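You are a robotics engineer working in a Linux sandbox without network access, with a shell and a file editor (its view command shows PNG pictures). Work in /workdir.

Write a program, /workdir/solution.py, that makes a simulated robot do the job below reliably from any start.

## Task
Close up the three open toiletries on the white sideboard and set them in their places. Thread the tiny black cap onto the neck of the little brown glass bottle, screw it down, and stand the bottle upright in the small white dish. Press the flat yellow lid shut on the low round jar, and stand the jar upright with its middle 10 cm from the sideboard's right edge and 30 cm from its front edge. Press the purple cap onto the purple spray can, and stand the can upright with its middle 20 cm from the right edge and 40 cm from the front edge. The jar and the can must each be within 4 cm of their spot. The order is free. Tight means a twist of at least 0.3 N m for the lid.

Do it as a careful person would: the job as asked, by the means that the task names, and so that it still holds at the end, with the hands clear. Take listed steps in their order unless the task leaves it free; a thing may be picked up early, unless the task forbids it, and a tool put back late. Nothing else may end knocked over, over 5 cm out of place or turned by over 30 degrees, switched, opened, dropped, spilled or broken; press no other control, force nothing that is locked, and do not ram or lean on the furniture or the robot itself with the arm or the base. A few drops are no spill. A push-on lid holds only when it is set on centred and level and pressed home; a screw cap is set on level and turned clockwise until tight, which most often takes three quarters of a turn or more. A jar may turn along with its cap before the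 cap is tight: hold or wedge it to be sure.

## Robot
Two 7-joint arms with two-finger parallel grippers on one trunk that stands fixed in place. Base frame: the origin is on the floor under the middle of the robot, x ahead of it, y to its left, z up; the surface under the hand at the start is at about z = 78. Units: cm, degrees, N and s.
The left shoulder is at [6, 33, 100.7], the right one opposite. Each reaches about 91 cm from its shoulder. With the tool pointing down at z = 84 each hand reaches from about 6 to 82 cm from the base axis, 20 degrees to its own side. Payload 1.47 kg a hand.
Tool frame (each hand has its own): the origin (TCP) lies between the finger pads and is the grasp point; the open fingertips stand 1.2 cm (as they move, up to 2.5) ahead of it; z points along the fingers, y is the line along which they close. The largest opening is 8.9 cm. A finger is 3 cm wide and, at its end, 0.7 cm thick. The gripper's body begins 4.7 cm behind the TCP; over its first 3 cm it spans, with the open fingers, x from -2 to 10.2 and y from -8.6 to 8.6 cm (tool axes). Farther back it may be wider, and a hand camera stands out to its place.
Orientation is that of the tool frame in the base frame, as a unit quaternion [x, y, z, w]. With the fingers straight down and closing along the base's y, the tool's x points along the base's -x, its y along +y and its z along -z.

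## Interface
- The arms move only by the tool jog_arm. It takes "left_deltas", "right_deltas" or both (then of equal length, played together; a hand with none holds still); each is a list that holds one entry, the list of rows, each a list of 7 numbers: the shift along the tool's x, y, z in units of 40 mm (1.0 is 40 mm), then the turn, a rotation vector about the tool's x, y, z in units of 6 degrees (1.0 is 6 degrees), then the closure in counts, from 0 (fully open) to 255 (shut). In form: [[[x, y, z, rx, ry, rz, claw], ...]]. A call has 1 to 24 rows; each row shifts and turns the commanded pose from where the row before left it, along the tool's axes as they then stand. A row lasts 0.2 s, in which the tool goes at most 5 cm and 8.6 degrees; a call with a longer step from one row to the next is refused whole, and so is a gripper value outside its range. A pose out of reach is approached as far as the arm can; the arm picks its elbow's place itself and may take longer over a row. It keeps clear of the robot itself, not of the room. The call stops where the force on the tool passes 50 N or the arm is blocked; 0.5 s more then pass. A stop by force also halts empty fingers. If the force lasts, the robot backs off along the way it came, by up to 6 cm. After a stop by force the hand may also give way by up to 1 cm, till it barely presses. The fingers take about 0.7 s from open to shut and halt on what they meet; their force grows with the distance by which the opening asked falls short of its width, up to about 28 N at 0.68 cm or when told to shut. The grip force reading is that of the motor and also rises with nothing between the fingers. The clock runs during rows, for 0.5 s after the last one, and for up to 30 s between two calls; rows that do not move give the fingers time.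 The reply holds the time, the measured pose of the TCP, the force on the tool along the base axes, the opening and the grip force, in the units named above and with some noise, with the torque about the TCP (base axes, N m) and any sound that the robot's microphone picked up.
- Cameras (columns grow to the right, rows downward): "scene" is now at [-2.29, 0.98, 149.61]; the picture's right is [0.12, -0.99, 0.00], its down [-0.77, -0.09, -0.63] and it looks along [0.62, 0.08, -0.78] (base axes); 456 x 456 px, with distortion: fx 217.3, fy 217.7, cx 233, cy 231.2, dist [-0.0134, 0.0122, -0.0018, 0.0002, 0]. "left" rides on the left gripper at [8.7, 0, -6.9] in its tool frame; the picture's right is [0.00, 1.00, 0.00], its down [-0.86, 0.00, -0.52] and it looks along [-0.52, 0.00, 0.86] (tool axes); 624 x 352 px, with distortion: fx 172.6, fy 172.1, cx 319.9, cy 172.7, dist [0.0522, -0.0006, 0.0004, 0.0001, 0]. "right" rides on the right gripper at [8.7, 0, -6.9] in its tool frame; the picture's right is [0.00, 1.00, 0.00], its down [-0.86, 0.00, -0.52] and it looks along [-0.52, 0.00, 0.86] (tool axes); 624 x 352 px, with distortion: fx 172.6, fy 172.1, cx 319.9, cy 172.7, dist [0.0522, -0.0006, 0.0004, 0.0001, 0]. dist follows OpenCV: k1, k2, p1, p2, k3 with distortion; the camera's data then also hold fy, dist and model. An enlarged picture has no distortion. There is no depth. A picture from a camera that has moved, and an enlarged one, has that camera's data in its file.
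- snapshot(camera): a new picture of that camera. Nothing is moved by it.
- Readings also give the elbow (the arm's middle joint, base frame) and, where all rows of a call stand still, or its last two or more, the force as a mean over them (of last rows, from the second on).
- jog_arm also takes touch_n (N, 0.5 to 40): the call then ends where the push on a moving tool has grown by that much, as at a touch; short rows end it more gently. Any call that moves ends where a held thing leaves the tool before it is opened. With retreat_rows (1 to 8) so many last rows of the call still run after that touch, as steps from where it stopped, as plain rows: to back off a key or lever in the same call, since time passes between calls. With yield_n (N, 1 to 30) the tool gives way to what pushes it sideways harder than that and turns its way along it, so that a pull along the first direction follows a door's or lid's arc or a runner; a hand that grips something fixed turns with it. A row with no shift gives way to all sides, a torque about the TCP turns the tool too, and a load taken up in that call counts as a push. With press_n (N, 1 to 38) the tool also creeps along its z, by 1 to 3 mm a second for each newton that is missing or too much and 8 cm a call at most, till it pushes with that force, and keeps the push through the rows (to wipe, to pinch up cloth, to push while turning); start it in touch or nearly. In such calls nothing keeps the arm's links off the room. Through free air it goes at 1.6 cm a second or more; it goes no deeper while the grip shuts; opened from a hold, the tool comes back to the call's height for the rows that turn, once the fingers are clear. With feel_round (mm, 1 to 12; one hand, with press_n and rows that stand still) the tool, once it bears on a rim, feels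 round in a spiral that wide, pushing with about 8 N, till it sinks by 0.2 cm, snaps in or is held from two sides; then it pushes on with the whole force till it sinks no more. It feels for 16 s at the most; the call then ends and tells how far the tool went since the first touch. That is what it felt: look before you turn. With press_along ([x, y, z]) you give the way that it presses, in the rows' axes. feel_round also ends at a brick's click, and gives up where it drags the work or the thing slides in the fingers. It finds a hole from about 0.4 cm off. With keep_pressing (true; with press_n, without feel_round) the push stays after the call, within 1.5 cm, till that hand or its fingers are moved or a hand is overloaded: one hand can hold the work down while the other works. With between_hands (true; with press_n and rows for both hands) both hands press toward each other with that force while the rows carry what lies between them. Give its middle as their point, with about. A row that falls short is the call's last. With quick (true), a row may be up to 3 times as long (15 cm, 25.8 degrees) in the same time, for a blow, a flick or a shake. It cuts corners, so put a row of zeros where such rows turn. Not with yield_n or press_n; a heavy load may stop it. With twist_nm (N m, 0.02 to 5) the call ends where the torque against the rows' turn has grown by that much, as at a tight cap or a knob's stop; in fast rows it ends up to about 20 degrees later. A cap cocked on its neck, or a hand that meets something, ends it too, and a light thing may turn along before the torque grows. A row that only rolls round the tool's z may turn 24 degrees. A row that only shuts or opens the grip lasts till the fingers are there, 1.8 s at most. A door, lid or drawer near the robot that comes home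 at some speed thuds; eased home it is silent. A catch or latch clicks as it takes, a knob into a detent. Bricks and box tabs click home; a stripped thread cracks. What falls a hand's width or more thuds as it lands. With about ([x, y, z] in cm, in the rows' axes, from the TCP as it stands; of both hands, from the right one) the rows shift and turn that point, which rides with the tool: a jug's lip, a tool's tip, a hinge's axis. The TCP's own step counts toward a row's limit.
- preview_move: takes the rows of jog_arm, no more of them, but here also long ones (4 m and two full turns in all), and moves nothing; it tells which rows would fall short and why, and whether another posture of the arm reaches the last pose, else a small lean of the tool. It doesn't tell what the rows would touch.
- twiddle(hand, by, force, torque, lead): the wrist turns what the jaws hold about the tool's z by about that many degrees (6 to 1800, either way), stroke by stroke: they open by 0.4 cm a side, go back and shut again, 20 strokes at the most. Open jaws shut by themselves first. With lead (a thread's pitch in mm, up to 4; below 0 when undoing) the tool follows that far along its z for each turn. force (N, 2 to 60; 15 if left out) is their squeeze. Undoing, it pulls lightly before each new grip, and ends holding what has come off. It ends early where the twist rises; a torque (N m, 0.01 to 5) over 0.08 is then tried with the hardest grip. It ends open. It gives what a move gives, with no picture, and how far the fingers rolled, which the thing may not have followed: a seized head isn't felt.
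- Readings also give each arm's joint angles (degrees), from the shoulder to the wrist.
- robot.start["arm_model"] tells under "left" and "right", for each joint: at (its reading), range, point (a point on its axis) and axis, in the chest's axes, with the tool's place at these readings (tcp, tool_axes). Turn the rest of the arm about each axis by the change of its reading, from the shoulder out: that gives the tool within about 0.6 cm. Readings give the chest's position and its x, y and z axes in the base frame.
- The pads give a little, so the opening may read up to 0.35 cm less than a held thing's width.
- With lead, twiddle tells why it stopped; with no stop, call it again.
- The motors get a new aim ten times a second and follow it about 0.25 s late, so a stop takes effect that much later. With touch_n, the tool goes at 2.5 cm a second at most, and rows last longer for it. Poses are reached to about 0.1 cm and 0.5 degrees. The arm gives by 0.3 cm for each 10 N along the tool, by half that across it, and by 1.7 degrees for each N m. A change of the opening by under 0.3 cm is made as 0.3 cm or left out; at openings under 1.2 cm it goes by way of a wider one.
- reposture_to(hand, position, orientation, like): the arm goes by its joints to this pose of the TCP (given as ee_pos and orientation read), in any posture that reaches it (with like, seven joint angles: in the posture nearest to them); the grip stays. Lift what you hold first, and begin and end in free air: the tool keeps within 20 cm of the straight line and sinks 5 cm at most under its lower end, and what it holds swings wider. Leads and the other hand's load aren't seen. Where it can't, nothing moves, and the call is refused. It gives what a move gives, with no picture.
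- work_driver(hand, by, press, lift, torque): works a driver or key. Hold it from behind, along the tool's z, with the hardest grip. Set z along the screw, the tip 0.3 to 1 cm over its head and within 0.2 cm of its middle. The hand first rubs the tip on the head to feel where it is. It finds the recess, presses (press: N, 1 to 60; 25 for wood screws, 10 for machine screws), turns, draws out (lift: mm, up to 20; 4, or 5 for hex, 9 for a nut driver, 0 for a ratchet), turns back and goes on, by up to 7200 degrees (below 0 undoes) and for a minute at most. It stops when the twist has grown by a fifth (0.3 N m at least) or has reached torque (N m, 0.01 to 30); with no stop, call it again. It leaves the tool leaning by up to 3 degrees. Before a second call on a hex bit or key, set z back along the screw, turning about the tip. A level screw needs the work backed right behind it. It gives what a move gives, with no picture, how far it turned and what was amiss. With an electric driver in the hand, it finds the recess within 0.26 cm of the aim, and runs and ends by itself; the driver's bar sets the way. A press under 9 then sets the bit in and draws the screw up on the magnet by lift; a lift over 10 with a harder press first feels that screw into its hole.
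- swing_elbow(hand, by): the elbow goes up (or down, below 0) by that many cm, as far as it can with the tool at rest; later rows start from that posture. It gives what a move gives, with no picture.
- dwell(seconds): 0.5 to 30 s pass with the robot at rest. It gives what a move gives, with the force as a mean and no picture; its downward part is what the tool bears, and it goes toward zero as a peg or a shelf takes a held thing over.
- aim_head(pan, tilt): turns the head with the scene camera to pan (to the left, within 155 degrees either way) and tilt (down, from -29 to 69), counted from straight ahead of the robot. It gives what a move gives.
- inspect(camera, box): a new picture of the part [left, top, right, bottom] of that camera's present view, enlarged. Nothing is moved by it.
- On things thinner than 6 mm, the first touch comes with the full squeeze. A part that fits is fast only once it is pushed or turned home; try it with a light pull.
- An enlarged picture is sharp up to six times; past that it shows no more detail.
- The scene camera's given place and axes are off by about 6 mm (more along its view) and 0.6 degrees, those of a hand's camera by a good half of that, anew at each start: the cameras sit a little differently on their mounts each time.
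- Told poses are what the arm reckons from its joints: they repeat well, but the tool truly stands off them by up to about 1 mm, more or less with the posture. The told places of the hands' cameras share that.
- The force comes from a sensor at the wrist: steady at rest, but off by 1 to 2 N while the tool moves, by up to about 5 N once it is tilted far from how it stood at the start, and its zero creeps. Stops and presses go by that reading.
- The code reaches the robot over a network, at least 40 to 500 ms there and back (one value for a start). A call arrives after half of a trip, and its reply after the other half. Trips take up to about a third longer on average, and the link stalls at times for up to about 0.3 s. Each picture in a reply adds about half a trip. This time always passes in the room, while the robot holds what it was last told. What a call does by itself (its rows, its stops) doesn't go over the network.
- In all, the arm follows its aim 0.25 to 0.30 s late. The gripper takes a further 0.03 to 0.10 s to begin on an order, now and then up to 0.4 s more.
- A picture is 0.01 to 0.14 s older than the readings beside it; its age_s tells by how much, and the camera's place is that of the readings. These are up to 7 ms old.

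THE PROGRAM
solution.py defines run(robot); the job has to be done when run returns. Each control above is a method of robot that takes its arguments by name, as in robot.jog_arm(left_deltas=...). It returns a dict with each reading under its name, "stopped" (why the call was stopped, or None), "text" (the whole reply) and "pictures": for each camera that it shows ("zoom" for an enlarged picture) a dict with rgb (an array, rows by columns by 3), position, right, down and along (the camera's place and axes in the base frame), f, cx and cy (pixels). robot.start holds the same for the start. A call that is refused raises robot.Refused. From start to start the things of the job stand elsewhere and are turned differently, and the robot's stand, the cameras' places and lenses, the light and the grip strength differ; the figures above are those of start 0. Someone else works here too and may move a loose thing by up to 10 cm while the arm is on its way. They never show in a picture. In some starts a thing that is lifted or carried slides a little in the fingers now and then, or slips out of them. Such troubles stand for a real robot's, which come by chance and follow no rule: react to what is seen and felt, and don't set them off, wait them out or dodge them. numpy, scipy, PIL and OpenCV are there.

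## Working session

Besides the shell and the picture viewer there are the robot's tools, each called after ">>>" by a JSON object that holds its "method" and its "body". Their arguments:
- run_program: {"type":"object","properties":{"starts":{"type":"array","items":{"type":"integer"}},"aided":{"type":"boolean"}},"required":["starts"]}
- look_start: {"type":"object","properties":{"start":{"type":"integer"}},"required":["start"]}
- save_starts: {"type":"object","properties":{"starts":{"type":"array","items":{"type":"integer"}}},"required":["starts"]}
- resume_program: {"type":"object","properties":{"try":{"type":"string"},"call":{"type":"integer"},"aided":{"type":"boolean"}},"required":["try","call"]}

Start 0 reads:
time_s: 0.0
left_ee_pos: [38.42, 25.84, 115.53]
left_orientation: [0.0, 1.0, 0.0, 0.001]
left_wrist_force: [0.0, 0.0, 0.0]
left_ft_torque: [0.0, 0.0, 0.0]
left_opening: 8.87
left_grip_force: 0.0
left_joint angles: [76.8, -38.7, -39.0, 108.8, -23.8, 102.1, -140.7]
left_elbow: [5.81, 48.51, 126.1]
right_ee_pos: [37.78, -10.28, 108.5]
right_orientation: [0.0, 1.0, 0.0, 0.0]
right_wrist_force: [0.0, 0.0, 0.0]
right_ft_torque: [0.0, 0.0, 0.0]
right_opening: 8.87
right_grip_force: 0.1
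right_joint angles: [53.3, -17.6, -14.9, 114.9, -4.5, 82.2, -140.2]
right_elbow: [4.7, -37.0, 130.21]
chest position: [0.01, 0.01, 100.7]
chest axes: [[1.0, -0.0002, 0.0], [0.0002, 1.0, 0.0], [0.0, 0.0, 1.0]]
head pan, tilt: [7.0, 51.0]
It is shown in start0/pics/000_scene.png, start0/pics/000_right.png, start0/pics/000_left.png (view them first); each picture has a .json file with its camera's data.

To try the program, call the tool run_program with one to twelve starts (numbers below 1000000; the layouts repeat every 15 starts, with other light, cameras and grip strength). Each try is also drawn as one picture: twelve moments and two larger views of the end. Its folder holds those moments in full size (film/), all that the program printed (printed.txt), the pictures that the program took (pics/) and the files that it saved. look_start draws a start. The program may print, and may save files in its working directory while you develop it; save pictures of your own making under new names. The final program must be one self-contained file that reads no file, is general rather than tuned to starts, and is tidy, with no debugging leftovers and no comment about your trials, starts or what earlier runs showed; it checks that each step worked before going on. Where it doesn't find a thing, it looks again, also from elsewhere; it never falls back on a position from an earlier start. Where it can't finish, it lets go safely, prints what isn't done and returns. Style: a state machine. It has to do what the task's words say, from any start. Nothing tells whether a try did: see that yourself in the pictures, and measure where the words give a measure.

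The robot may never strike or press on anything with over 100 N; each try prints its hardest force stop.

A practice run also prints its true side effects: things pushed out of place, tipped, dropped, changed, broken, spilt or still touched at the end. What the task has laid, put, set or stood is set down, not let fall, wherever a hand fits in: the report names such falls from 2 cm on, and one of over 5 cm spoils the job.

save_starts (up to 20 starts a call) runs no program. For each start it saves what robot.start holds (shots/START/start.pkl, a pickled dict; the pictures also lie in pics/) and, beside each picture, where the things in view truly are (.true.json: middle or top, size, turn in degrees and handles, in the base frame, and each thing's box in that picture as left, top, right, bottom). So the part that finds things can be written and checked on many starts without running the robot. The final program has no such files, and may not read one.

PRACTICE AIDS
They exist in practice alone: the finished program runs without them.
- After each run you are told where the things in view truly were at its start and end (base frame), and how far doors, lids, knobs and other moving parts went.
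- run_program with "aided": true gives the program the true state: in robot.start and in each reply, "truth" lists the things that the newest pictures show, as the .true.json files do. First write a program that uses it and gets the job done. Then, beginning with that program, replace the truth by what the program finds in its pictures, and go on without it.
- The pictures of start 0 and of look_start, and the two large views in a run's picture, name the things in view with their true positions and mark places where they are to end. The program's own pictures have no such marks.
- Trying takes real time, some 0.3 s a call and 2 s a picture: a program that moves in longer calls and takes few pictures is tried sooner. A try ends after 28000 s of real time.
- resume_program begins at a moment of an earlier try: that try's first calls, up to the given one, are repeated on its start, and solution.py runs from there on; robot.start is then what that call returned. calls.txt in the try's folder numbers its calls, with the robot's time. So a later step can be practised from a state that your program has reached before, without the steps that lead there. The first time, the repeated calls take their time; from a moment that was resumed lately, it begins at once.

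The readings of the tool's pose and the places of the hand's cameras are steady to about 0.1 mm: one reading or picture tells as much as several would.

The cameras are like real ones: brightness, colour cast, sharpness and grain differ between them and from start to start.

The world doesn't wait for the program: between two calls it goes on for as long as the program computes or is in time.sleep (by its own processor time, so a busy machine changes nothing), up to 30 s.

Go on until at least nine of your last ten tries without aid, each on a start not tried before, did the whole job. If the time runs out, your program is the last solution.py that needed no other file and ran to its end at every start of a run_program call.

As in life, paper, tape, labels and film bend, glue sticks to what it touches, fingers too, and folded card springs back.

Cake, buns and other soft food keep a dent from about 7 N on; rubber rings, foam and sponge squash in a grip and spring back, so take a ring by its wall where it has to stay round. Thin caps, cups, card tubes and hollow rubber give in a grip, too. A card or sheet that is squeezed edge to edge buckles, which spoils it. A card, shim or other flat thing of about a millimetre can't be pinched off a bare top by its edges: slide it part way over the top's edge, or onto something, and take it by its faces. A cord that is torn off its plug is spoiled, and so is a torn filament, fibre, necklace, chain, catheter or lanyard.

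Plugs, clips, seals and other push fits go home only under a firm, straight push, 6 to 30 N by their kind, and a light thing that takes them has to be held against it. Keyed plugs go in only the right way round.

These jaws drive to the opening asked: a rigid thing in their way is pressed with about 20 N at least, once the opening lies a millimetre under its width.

```bash
cd /workdir && ls -laR . | head -50 && cat start0/pics/*.json && nproc && free -g && python3 -c "import cv2, scipy, numpy; print(cv2.__version__, scipy.__version__, numpy.__version__)"; python3 --version
```

```text
.:
total 16
drwxr-xr-x  4 agent agent 4096 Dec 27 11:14 .
drwxr-xr-x 22 root  root  4096 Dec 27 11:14 ..
drwxr-xr-x  2 agent agent 4096 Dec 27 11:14 pics
drwxr-xr-x  3 agent agent 4096 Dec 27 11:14 start0

./pics:
total 8
drwxr-xr-x 2 agent agent 4096 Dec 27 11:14 .
drwxr-xr-x 4 agent agent 4096 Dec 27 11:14 ..

./start0:
total 12
drwxr-xr-x 3 agent agent 4096 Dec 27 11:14 .
drwxr-xr-x 4 agent agent 4096 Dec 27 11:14 ..
drwxr-xr-x 2 agent agent 4096 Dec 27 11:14 pics

./start0/pics:
total 784
drwxr-xr-x 2 agent agent   4096 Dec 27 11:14 .
drwxr-xr-x 3 agent agent   4096 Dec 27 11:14 ..
-rw-r--r-- 1 agent agent    269 Jan  1  1970 000_left.json
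-rw-r--r-- 1 agent agent 246365 Jan  1  1970 000_left.png
-rw-r--r-- 1 agent agent    271 Jan  1  1970 000_right.json
-rw-r--r-- 1 agent agent 269588 Jan  1  1970 000_right.png
-rw-r--r-- 1 agent agent    274 Jan  1  1970 000_scene.json
-rw-r--r-- 1 agent agent 262094 Jan  1  1970 000_scene.png
{"position": [29.86, 25.8, 122.51], "right": [0.0005, 1.0, 0.0011], "down": [0.8543, -0.001, 0.5197], "along": [0.5197, 0.0007, -0.8543], "f": 172.6, "cx": 319.9, "cy": 172.7, "fy": 172.1, "dist": [0.0522, -0.0006, 0.0004, 0.0001, 0], "model": "radial", "age_s": 0.129}{"position": [29.17, -10.26, 115.4], "right": [0.0005, 1.0, 0.0011], "down": [0.8551, -0.0009, 0.5186], "along": [0.5186, 0.0007, -0.8551], "f": 172.6, "cx": 319.9, "cy": 172.7, "fy": 172.1, "dist": [0.0522, -0.0006, 0.0004, 0.0001, 0], "model": "radial", "age_s": 0.127}{"position": [-2.29, 0.98, 149.61], "right": [0.1221, -0.9925, 0.0], "down": [-0.7717, -0.0949, -0.6289], "along": [0.6242, 0.0768, -0.7775], "f": 217.3, "cx": 233.0, "cy": 231.2, "fy": 217.7, "dist": [-0.0134, 0.0122, -0.0018, 0.0002, 0], "model": "radial", "age_s": 0.127}2
               total        used        free      shared  buff/cache   available
Mem:               3           0           3           0           0           3
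Swap:              0           0           0
4.12.0 1.16.1 2.3.5
Python 3.13.15
```

View /workdir/start0/pics/000_scene.png

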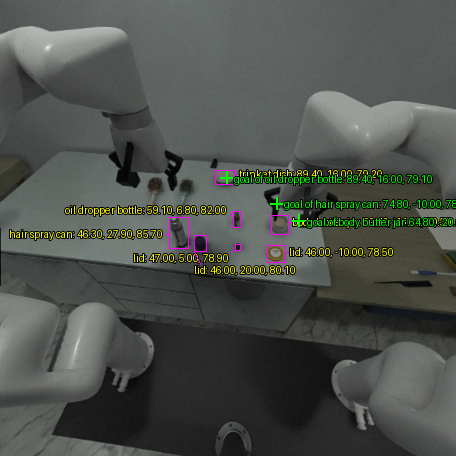

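View /workdir/start0/pics/000_right.png

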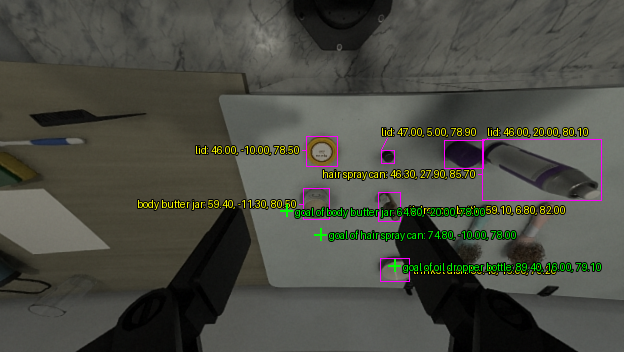

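View /workdir/start0/pics/000_left.png

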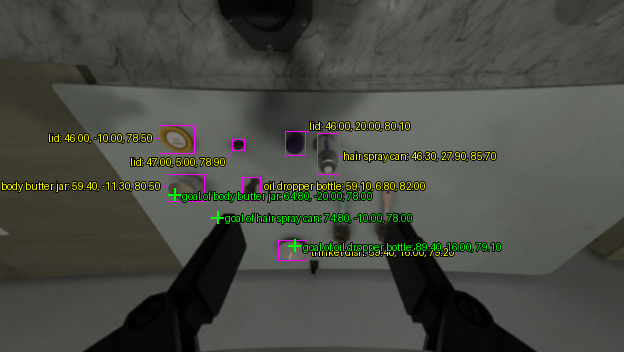

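>>> {"method": "save_starts", "body": {"starts": [0,1,2,3,4,5,6,7,8,9,10,11,12,13,14,15,16,17,18,19]}}

```text
shots/0: start.pkl, pics/000_scene.true.json, pics/000_right.true.json, pics/000_left.true.json
shots/1: start.pkl, pics/000_scene.true.json, pics/000_right.true.json, pics/000_left.true.json
shots/2: start.pkl, pics/000_scene.true.json, pics/000_right.true.json, pics/000_left.true.json
shots/3: start.pkl, pics/000_scene.true.json, pics/000_right.true.json, pics/000_left.true.json
shots/4: start.pkl, pics/000_scene.true.json, pics/000_right.true.json, pics/000_left.true.json
shots/5: start.pkl, pics/000_scene.true.json, pics/000_right.true.json, pics/000_left.true.json
shots/6: start.pkl, pics/000_scene.true.json, pics/000_right.true.json, pics/000_left.true.json
shots/7: start.pkl, pics/000_scene.true.json, pics/000_right.true.json, pics/000_left.true.json
shots/8: start.pkl, pics/000_scene.true.json, pics/000_right.true.json, pics/000_left.true.json
shots/9: start.pkl, pics/000_scene.true.json, pics/000_right.true.json, pics/000_left.true.json
shots/10: start.pkl, pics/000_scene.true.json, pics/000_right.true.json, pics/000_left.true.json
shots/11: start.pkl, pics/000_scene.true.json, pics/000_right.true.json, pics/000_left.true.json
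shots/12: start.pkl, pics/000_scene.true.json, pics/000_right.true.json, pics/000_left.true.json
shots/13: start.pkl, pics/000_scene.true.json, pics/000_right.true.json, pics/000_left.true.json
shots/14: start.pkl, pics/000_scene.true.json, pics/000_right.true.json, pics/000_left.true.json
shots/15: start.pkl, pics/000_scene.true.json, pics/000_right.true.json, pics/000_left.true.json
shots/16: start.pkl, pics/000_scene.true.json, pics/000_right.true.json, pics/000_left.true.json
shots/17: start.pkl, pics/000_scene.true.json, pics/000_right.true.json, pics/000_left.true.json
shots/18: start.pkl, pics/000_scene.true.json, pics/000_right.true.json, pics/000_left.true.json
shots/19: start.pkl, pics/000_scene.true.json, pics/000_right.true.json, pics/000_left.true.json
```

```bash
cd /workdir && ls -R shots/0 && cat shots/0/pics/000_scene.true.json && echo && cat shots/0/pics/000_right.true.json && python3 -c "
import pickle, numpy as np
s=pickle.load(open('shots/0/start.pkl','rb'))
for k,v in s.items():
    if k=='pictures':
        for c,p in v.items():
            print(c,{a:(b if a!='rgb' else b.shape) for a,b in p.items()})
    else: print(k,':',v)
"
```

```text
shots/0:
pics
start.pkl

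shots/0/pics:
000_left.json
000_left.png
000_left.true.json
000_right.json
000_right.png
000_right.true.json
000_scene.json
000_scene.png
000_scene.true.json
{"time_s": 0.0, "things": [{"name": "oil dropper bottle", "centre": [59.1, 6.8, 82.0], "size": [3.2, 3.2, 8.0], "yaw": 58.0, "tilt": 0, "foot_top_z": [78.0, 86.0], "box": [233, 211, 240, 227]}, {"name": "trinket dish", "centre": [89.4, 16.0, 79.2], "size": [11.0, 11.0, 2.4], "yaw": -151.0, "tilt": 0, "foot_top_z": [78.0, 80.4], "box": [215, 170, 235, 184]}, {"name": "body butter jar", "centre": [59.4, -11.3, 80.5], "size": [6.4, 6.4, 4.9], "yaw": 25.0, "tilt": 0, "foot_top_z": [78.0, 82.9], "box": [271, 215, 288, 234]}, {"name": "white sideboard top", "top": [68.0, 45.0, 78.0], "size": [144.0, 60.0], "yaw": -90.0}, {"name": "hair spray can", "centre": [46.3, 27.9, 85.7], "size": [4.8, 4.8, 15.4], "yaw": 94.0, "tilt": 0, "foot_top_z": [78.0, 93.4], "box": [169, 217, 188, 248]}, {"name": "lid", "centre": [46.0, -10.0, 78.5], "size": [7.2, 7.2, 1.0], "yaw": -90.0, "tilt": 0, "foot_top_z": [78.0, 78.9], "box": [267, 245, 285, 262]}, {"name": "lid", "centre": [47.0, 5.0, 78.9], "size": [2.4, 2.4, 1.8], "yaw": -90.0, "tilt": 0, "foot_top_z": [78.0, 79.8], "box": [235, 244, 240, 250]}, {"name": "lid", "centre": [46.0, 20.0, 80.1], "size": [4.8, 4.8, 4.3], "yaw": -90.0, "tilt": 0, "foot_top_z": [78.0, 82.3], "box": [194, 235, 206, 251]}]}
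{"time_s": 0.0, "things": [{"name": "oil dropper bottle", "centre": [59.1, 6.8, 82.0], "size": [3.2, 3.2, 8.0], "yaw": 58.0, "tilt": 0, "foot_top_z": [78.0, 86.0], "box": [378, 192, 400, 221]}, {"name": "trinket dish", "centre": [89.4, 16.0, 79.2], "size": [11.0, 11.0, 2.4], "yaw": -151.0, "tilt": 0, "foot_top_z": [78.0, 80.4], "box": [380, 258, 409, 281]}, {"name": "body butter jar", "centre": [59.4, -11.3, 80.5], "size": [6.4, 6.4, 4.9], "yaw": 25.0, "tilt": 0, "foot_top_z": [78.0, 82.9], "box": [303, 188, 329, 219]}, {"name": "white sideboard top", "top": [68.0, 45.0, 78.0], "size": [144.0, 60.0], "yaw": -90.0}, {"name": "hair spray can", "centre": [46.3, 27.9, 85.7], "size": [4.8, 4.8, 15.4], "yaw": 94.0, "tilt": 0, "foot_top_z": [78.0, 93.4], "box": [482, 139, 601, 200]}, {"name": "lid", "centre": [46.0, -10.0, 78.5], "size": [7.2, 7.2, 1.0], "yaw": -90.0, "tilt": 0, "foot_top_z": [78.0, 78.9], "box": [306, 136, 337, 166]}, {"name": "lid", "centre": [47.0, 5.0, 78.9], "size": [2.4, 2.4, 1.8], "yaw": -90.0, "tilt": 0, "foot_top_z": [78.0, 79.8], "box": [381, 150, 394, 163]}, {"name": "lid", "centre": [46.0, 20.0, 80.1], "size": [4.8, 4.8, 4.3], "yaw": -90.0, "tilt": 0, "foot_top_z": [78.0, 82.3], "box": [444, 140, 483, 168]}]}stopped : None
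text : time_s: 0.0
left_ee_pos: [38.42, 25.84, 115.53]
left_orientation: [0.0, 1.0, 0.0, 0.001]
left_wrist_force: [0.0, 0.0, 0.0]
left_ft_torque: [0.0, 0.0, 0.0]
left_opening: 8.87
left_grip_force: 0.0
left_joint angles: [76.8, -38.7, -39.0, 108.8, -23.8, 102.1, -140.7]
left_elbow: [5.81, 48.51, 126.1]
right_ee_pos: [37.78, -10.28, 108.5]
right_orientation: [0.0, 1.0, 0.0, 0.0]
right_wrist_force: [0.0, 0.0, 0.0]
right_ft_torque: [0.0, 0.0, 0.0]
right_opening: 8.87
right_grip_force: 0.1
right_joint angles: [53.3, -17.6, -14.9, 114.9, -4.5, 82.2, -140.2]
right_elbow: [4.7, -37.0, 130.21]
chest position: [0.01, 0.01, 100.7]
chest axes: [[1.0, -0.0002, 0.0], [0.0002, 1.0, 0.0], [0.0, 0.0, 1.0]]
head pan, tilt: [7.0, 51.0]
time_s : 0.0
left_ee_pos : [38.42, 25.84, 115.53]
left_orientation : [0.0, 1.0, 0.0, 0.001]
left_wrist_force : [0.0, 0.0, 0.0]
left_ft_torque : [0.0, 0.0, 0.0]
left_opening : 8.87
left_grip_force : 0.0
left_joint angles : [76.8, -38.7, -39.0, 108.8, -23.8, 102.1, -140.7]
left_elbow : [5.81, 48.51, 126.1]
right_ee_pos : [37.78, -10.28, 108.5]
right_orientation : [0.0, 1.0, 0.0, 0.0]
right_wrist_force : [0.0, 0.0, 0.0]
right_ft_torque : [0.0, 0.0, 0.0]
right_opening : 8.87
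right_grip_force : 0.1
right_joint angles : [53.3, -17.6, -14.9, 114.9, -4.5, 82.2, -140.2]
right_elbow : [4.7, -37.0, 130.21]
chest position : [0.01, 0.01, 100.7]
chest axes : [[1.0, -0.0002, 0.0], [0.0002, 1.0, 0.0], [0.0, 0.0, 1.0]]
head pan, tilt : [7.0, 51.0]
scene {'position': array([ -2.29,   0.98, 149.61]), 'right': array([ 0.1221, -0.9925,  0.    ]), 'down': array([-0.7717, -0.0949, -0.6289]), 'along': array([ 0.6242,  0.0768, -0.7775]), 'f': 217.3, 'cx': 233.0, 'cy': 231.2, 'fy': 217.7, 'dist': array([-0.0134,  0.0122, -0.0018,  0.0002,  0.    ]), 'model': 'radial', 'age_s': 0.127, 'rgb': (456, 456, 3)}
right {'position': array([ 29.17, -10.26, 115.4 ]), 'right': array([5.0e-04, 1.0e+00, 1.1e-03]), 'down': array([ 0.8551, -0.0009,  0.5186]), 'along': array([ 5.186e-01,  7.000e-04, -8.551e-01]), 'f': 172.6, 'cx': 319.9, 'cy': 172.7, 'fy': 172.1, 'dist': array([ 0.0522, -0.0006,  0.0004,  0.0001,  0.    ]), 'model': 'radial', 'age_s': 0.127, 'rgb': (352, 624, 3)}
left {'position': array([ 29.86,  25.8 , 122.51]), 'right': array([5.0e-04, 1.0e+00, 1.1e-03]), 'down': array([ 0.8543, -0.001 ,  0.5197]), 'along': array([ 5.197e-01,  7.000e-04, -8.543e-01]), 'f': 172.6, 'cx': 319.9, 'cy': 172.7, 'fy': 172.1, 'dist': array([ 0.0522, -0.0006,  0.0004,  0.0001,  0.    ]), 'model': 'radial', 'age_s': 0.129, 'rgb': (352, 624, 3)}
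arm_model : {'left': {'at': [76.84, -38.74, -38.98, 108.77, -23.79, 102.06, -140.74], 'range': [[-175.0, 175.0], [-116.0, 118.0], [-175.0, 175.0], [-3.0, 181.0], [-175.0, 175.0], [-95.0, 178.0], [-175.0, 175.0]], 'point': [[6.0, 33.0, 0.0], [6.0, 33.0, 0.0], [1.82, 50.85, 22.85], [5.77, 48.51, 25.41], [32.5, 30.65, 39.53], [32.5, 30.65, 39.53], [38.39, 25.83, 29.83]], 'axis': [[0.0, 0.0, -1.0], [0.9737, 0.2277, 0.0], [0.1425, -0.6093, -0.78], [0.6452, 0.6548, -0.3936], [-0.7565, 0.6194, -0.2097], [0.6334, 0.7739, 0.0009], [-0.0012, -0.0002, 1.0]], 'slides': [False, False, False, False, False, False, False], 'tcp': [38.41, 25.84, 14.85], 'tool_axes': [[-1.0, 0.0006, -0.0012], [0.0006, 1.0, 0.0002], [0.0012, 0.0002, -1.0]]}, 'right': {'at': [53.32, -17.63, -14.85, 114.88, -4.49, 82.21, -140.23], 'range': [[-175.0, 175.0], [-116.0, 118.0], [-175.0, 175.0], [-3.0, 181.0], [-175.0, 175.0], [-95.0, 178.0], [-175.0, 175.0]], 'point': [[6.0, -33.0, 0.0], [6.0, -33.0, 0.0], [0.7, -40.12, 27.92], [4.67, -37.04, 29.46], [31.95, -15.14, 32.48], [31.95, -15.14, 32.48], [37.8, -10.28, 22.78]], 'axis': [[0.0, 0.0, 1.0], [-0.802, 0.5973, 0.0], [-0.1809, -0.2429, 0.9531], [-0.6293, 0.7733, 0.0776], [0.7618, 0.6335, -0.1355], [-0.6394, 0.7689, 0.0], [0.0001, 0.0, -1.0]], 'slides': [False, False, False, False, False, False, False], 'tcp': [37.8, -10.28, 7.8], 'tool_axes': [[-1.0, 0.0004, -0.0001], [0.0004, 1.0, 0.0], [0.0001, 0.0, -1.0]]}}
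```

```bash
cd /workdir && cat > summ.py <<'E'
import json,pickle,glob,sys
import numpy as np
for s in range(20):
    st=pickle.load(open(f'shots/{s}/start.pkl','rb'))
    th={}
    for c in ['scene','right','left']:
        for t in json.load(open(f'shots/{s}/pics/000_{c}.true.json'))['things']:
            th[(t['name'],tuple(t['size']))]=t
    print('== start',s,'L',st['left_ee_pos'],st['left_orientation'],'R',st['right_ee_pos'],st['right_orientation'],'head',st['head pan, tilt'],'chest',st['chest position'])
    for k,t in sorted(th.items()):
        print('   ',t['name'],t.get('centre',t.get('top')),t['size'],t['yaw'],t.get('tilt'),t.get('foot_top_z'))
E
python3 summ.py
```

```text
== start 0 L [38.42, 25.84, 115.53] [0.0, 1.0, 0.0, 0.001] R [37.78, -10.28, 108.5] [0.0, 1.0, 0.0, 0.0] head [7.0, 51.0] chest [0.01, 0.01, 100.7]
    body butter jar [59.4, -11.3, 80.5] [6.4, 6.4, 4.9] 25.0 0 [78.0, 82.9]
    hair spray can [46.3, 27.9, 85.7] [4.8, 4.8, 15.4] 94.0 0 [78.0, 93.4]
    lid [47.0, 5.0, 78.9] [2.4, 2.4, 1.8] -90.0 0 [78.0, 79.8]
    lid [46.0, 20.0, 80.1] [4.8, 4.8, 4.3] -90.0 0 [78.0, 82.3]
    lid [46.0, -10.0, 78.5] [7.2, 7.2, 1.0] -90.0 0 [78.0, 78.9]
    oil dropper bottle [59.1, 6.8, 82.0] [3.2, 3.2, 8.0] 58.0 0 [78.0, 86.0]
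    trinket dish [89.4, 16.0, 79.2] [11.0, 11.0, 2.4] -151.0 0 [78.0, 80.4]
    white sideboard top [68.0, 45.0, 78.0] [144.0, 60.0] -90.0 None None
== start 1 L [37.76, 10.57, 110.58] [0.0, 1.0, 0.0, 0.001] R [35.75, -15.95, 112.6] [0.0, 1.0, 0.001, 0.0] head [-8.4, 53.0] chest [-0.0, -0.01, 100.71]
    body butter jar [65.3, -13.2, 80.5] [6.4, 6.4, 4.9] 26.0 0 [78.0, 82.9]
    hair spray can [46.4, 23.3, 85.7] [4.8, 4.8, 15.4] -162.0 0 [78.0, 93.4]
    lid [52.0, 0.0, 78.9] [2.4, 2.4, 1.8] -90.0 0 [78.0, 79.8]
    lid [51.0, 15.0, 80.1] [4.8, 4.8, 4.3] -90.0 0 [78.0, 82.3]
    lid [51.0, -15.0, 78.5] [7.2, 7.2, 1.0] -90.0 0 [78.0, 78.9]
    oil dropper bottle [73.1, -14.4, 82.0] [3.2, 3.2, 8.0] -65.0 0 [78.0, 86.0]
    trinket dish [77.6, 1.2, 79.2] [11.0, 11.0, 2.4] -102.0 0 [78.0, 80.4]
    white sideboard top [73.0, 40.0, 78.0] [144.0, 60.0] -90.0 None None
== start 2 L [37.83, 26.68, 107.46] [0.0, 1.0, 0.0, 0.0] R [38.3, -7.91, 117.32] [-0.001, 1.0, 0.0, 0.0] head [6.4, 51.7] chest [0.02, 0.0, 100.71]
    body butter jar [54.8, -6.7, 80.5] [6.4, 6.4, 4.9] -125.0 0 [78.0, 82.9]
    hair spray can [56.4, 22.6, 85.7] [4.8, 4.8, 15.4] 94.0 0 [78.0, 93.4]
    hairbrush [67.4, 34.0, 79.6] [22.4, 5.6, 3.3] 1.0 0 [78.0, 81.3]
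    lid [42.0, 5.0, 78.9] [2.4, 2.4, 1.8] -90.0 0 [78.0, 79.8]
    lid [41.0, 20.0, 80.1] [4.8, 4.8, 4.3] -90.0 0 [78.0, 82.3]
    lid [41.0, -10.0, 78.5] [7.2, 7.2, 1.0] -90.0 0 [78.0, 78.9]
    oil dropper bottle [47.6, 14.9, 82.0] [3.2, 3.2, 8.0] 150.0 0 [78.0, 86.0]
    trinket dish [71.7, 17.1, 79.2] [11.0, 11.0, 2.4] -165.0 0 [78.0, 80.4]
    white sideboard top [63.0, 45.0, 78.0] [144.0, 60.0] -90.0 None None
== start 3 L [35.47, 16.68, 110.88] [0.0, 1.0, 0.001, 0.0] R [36.4, -14.31, 114.66] [0.0, 1.0, 0.0, 0.0] head [-3.3, 56.9] chest [-0.01, 0.01, 100.69]
    body butter jar [62.5, -17.6, 80.5] [6.4, 6.4, 4.9] -180.0 0 [78.0, 82.9]
    hair spray can [52.3, 24.2, 85.7] [4.8, 4.8, 15.4] 50.0 0 [78.0, 93.4]
    lid [52.0, 0.0, 78.9] [2.4, 2.4, 1.8] -90.0 0 [78.0, 79.8]
    lid [51.0, 15.0, 80.1] [4.8, 4.8, 4.3] -90.0 0 [78.0, 82.3]
    lid [51.0, -15.0, 78.5] [7.2, 7.2, 1.0] -90.0 0 [78.0, 78.9]
    oil dropper bottle [61.0, 6.1, 82.0] [3.2, 3.2, 8.0] -155.0 0 [78.0, 86.0]
    trinket dish [77.3, -4.3, 79.2] [11.0, 11.0, 2.4] 4.0 0 [78.0, 80.4]
    white sideboard top [73.0, 40.0, 78.0] [144.0, 60.0] -90.0 None NoneTraceback (most recent call last):
  File "/workdir/summ.py", line 8, in <module>
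    th[(t['name'],tuple(t['size']))]=t
                        ~^^^^^^^^
KeyError: 'size'
```

```bash
cd /workdir && mkdir -p view && cat > mont.py <<'E'
import pickle,numpy as np,cv2
for c,n,cols in [('scene',15,5)]:
    ims=[pickle.load(open(f'shots/{s}/start.pkl','rb'))['pictures'][c]['rgb'] for s in range(n)]
    ims=[cv2.resize(i[100:340,60:420],None,fx=1.1,fy=1.1,interpolation=cv2.INTER_CUBIC) for i in ims]
    for s,i in enumerate(ims): cv2.putText(i,str(s),(5,20),0,0.7,(255,255,0),2)
    rows=[np.hstack(ims[r*cols:(r+1)*cols]) for r in range(n//cols)]
    cv2.imwrite(f'view/m_{c}.png',np.vstack(rows)[:,:,::-1])
for c in ['right','left']:
    ims=[pickle.load(open(f'shots/{s}/start.pkl','rb'))['pictures'][c]['rgb'].copy() for s in range(15)]
    for s,i in enumerate(ims): cv2.putText(i,str(s),(5,20),0,0.7,(255,255,0),2)
    rows=[np.hstack(ims[r*3:(r+1)*3]) for r in range(5)]
    cv2.imwrite(f'view/m_{c}.png',np.vstack(rows)[:,:,::-1])
E
python3 mont.py
```

```text
(no output)
```

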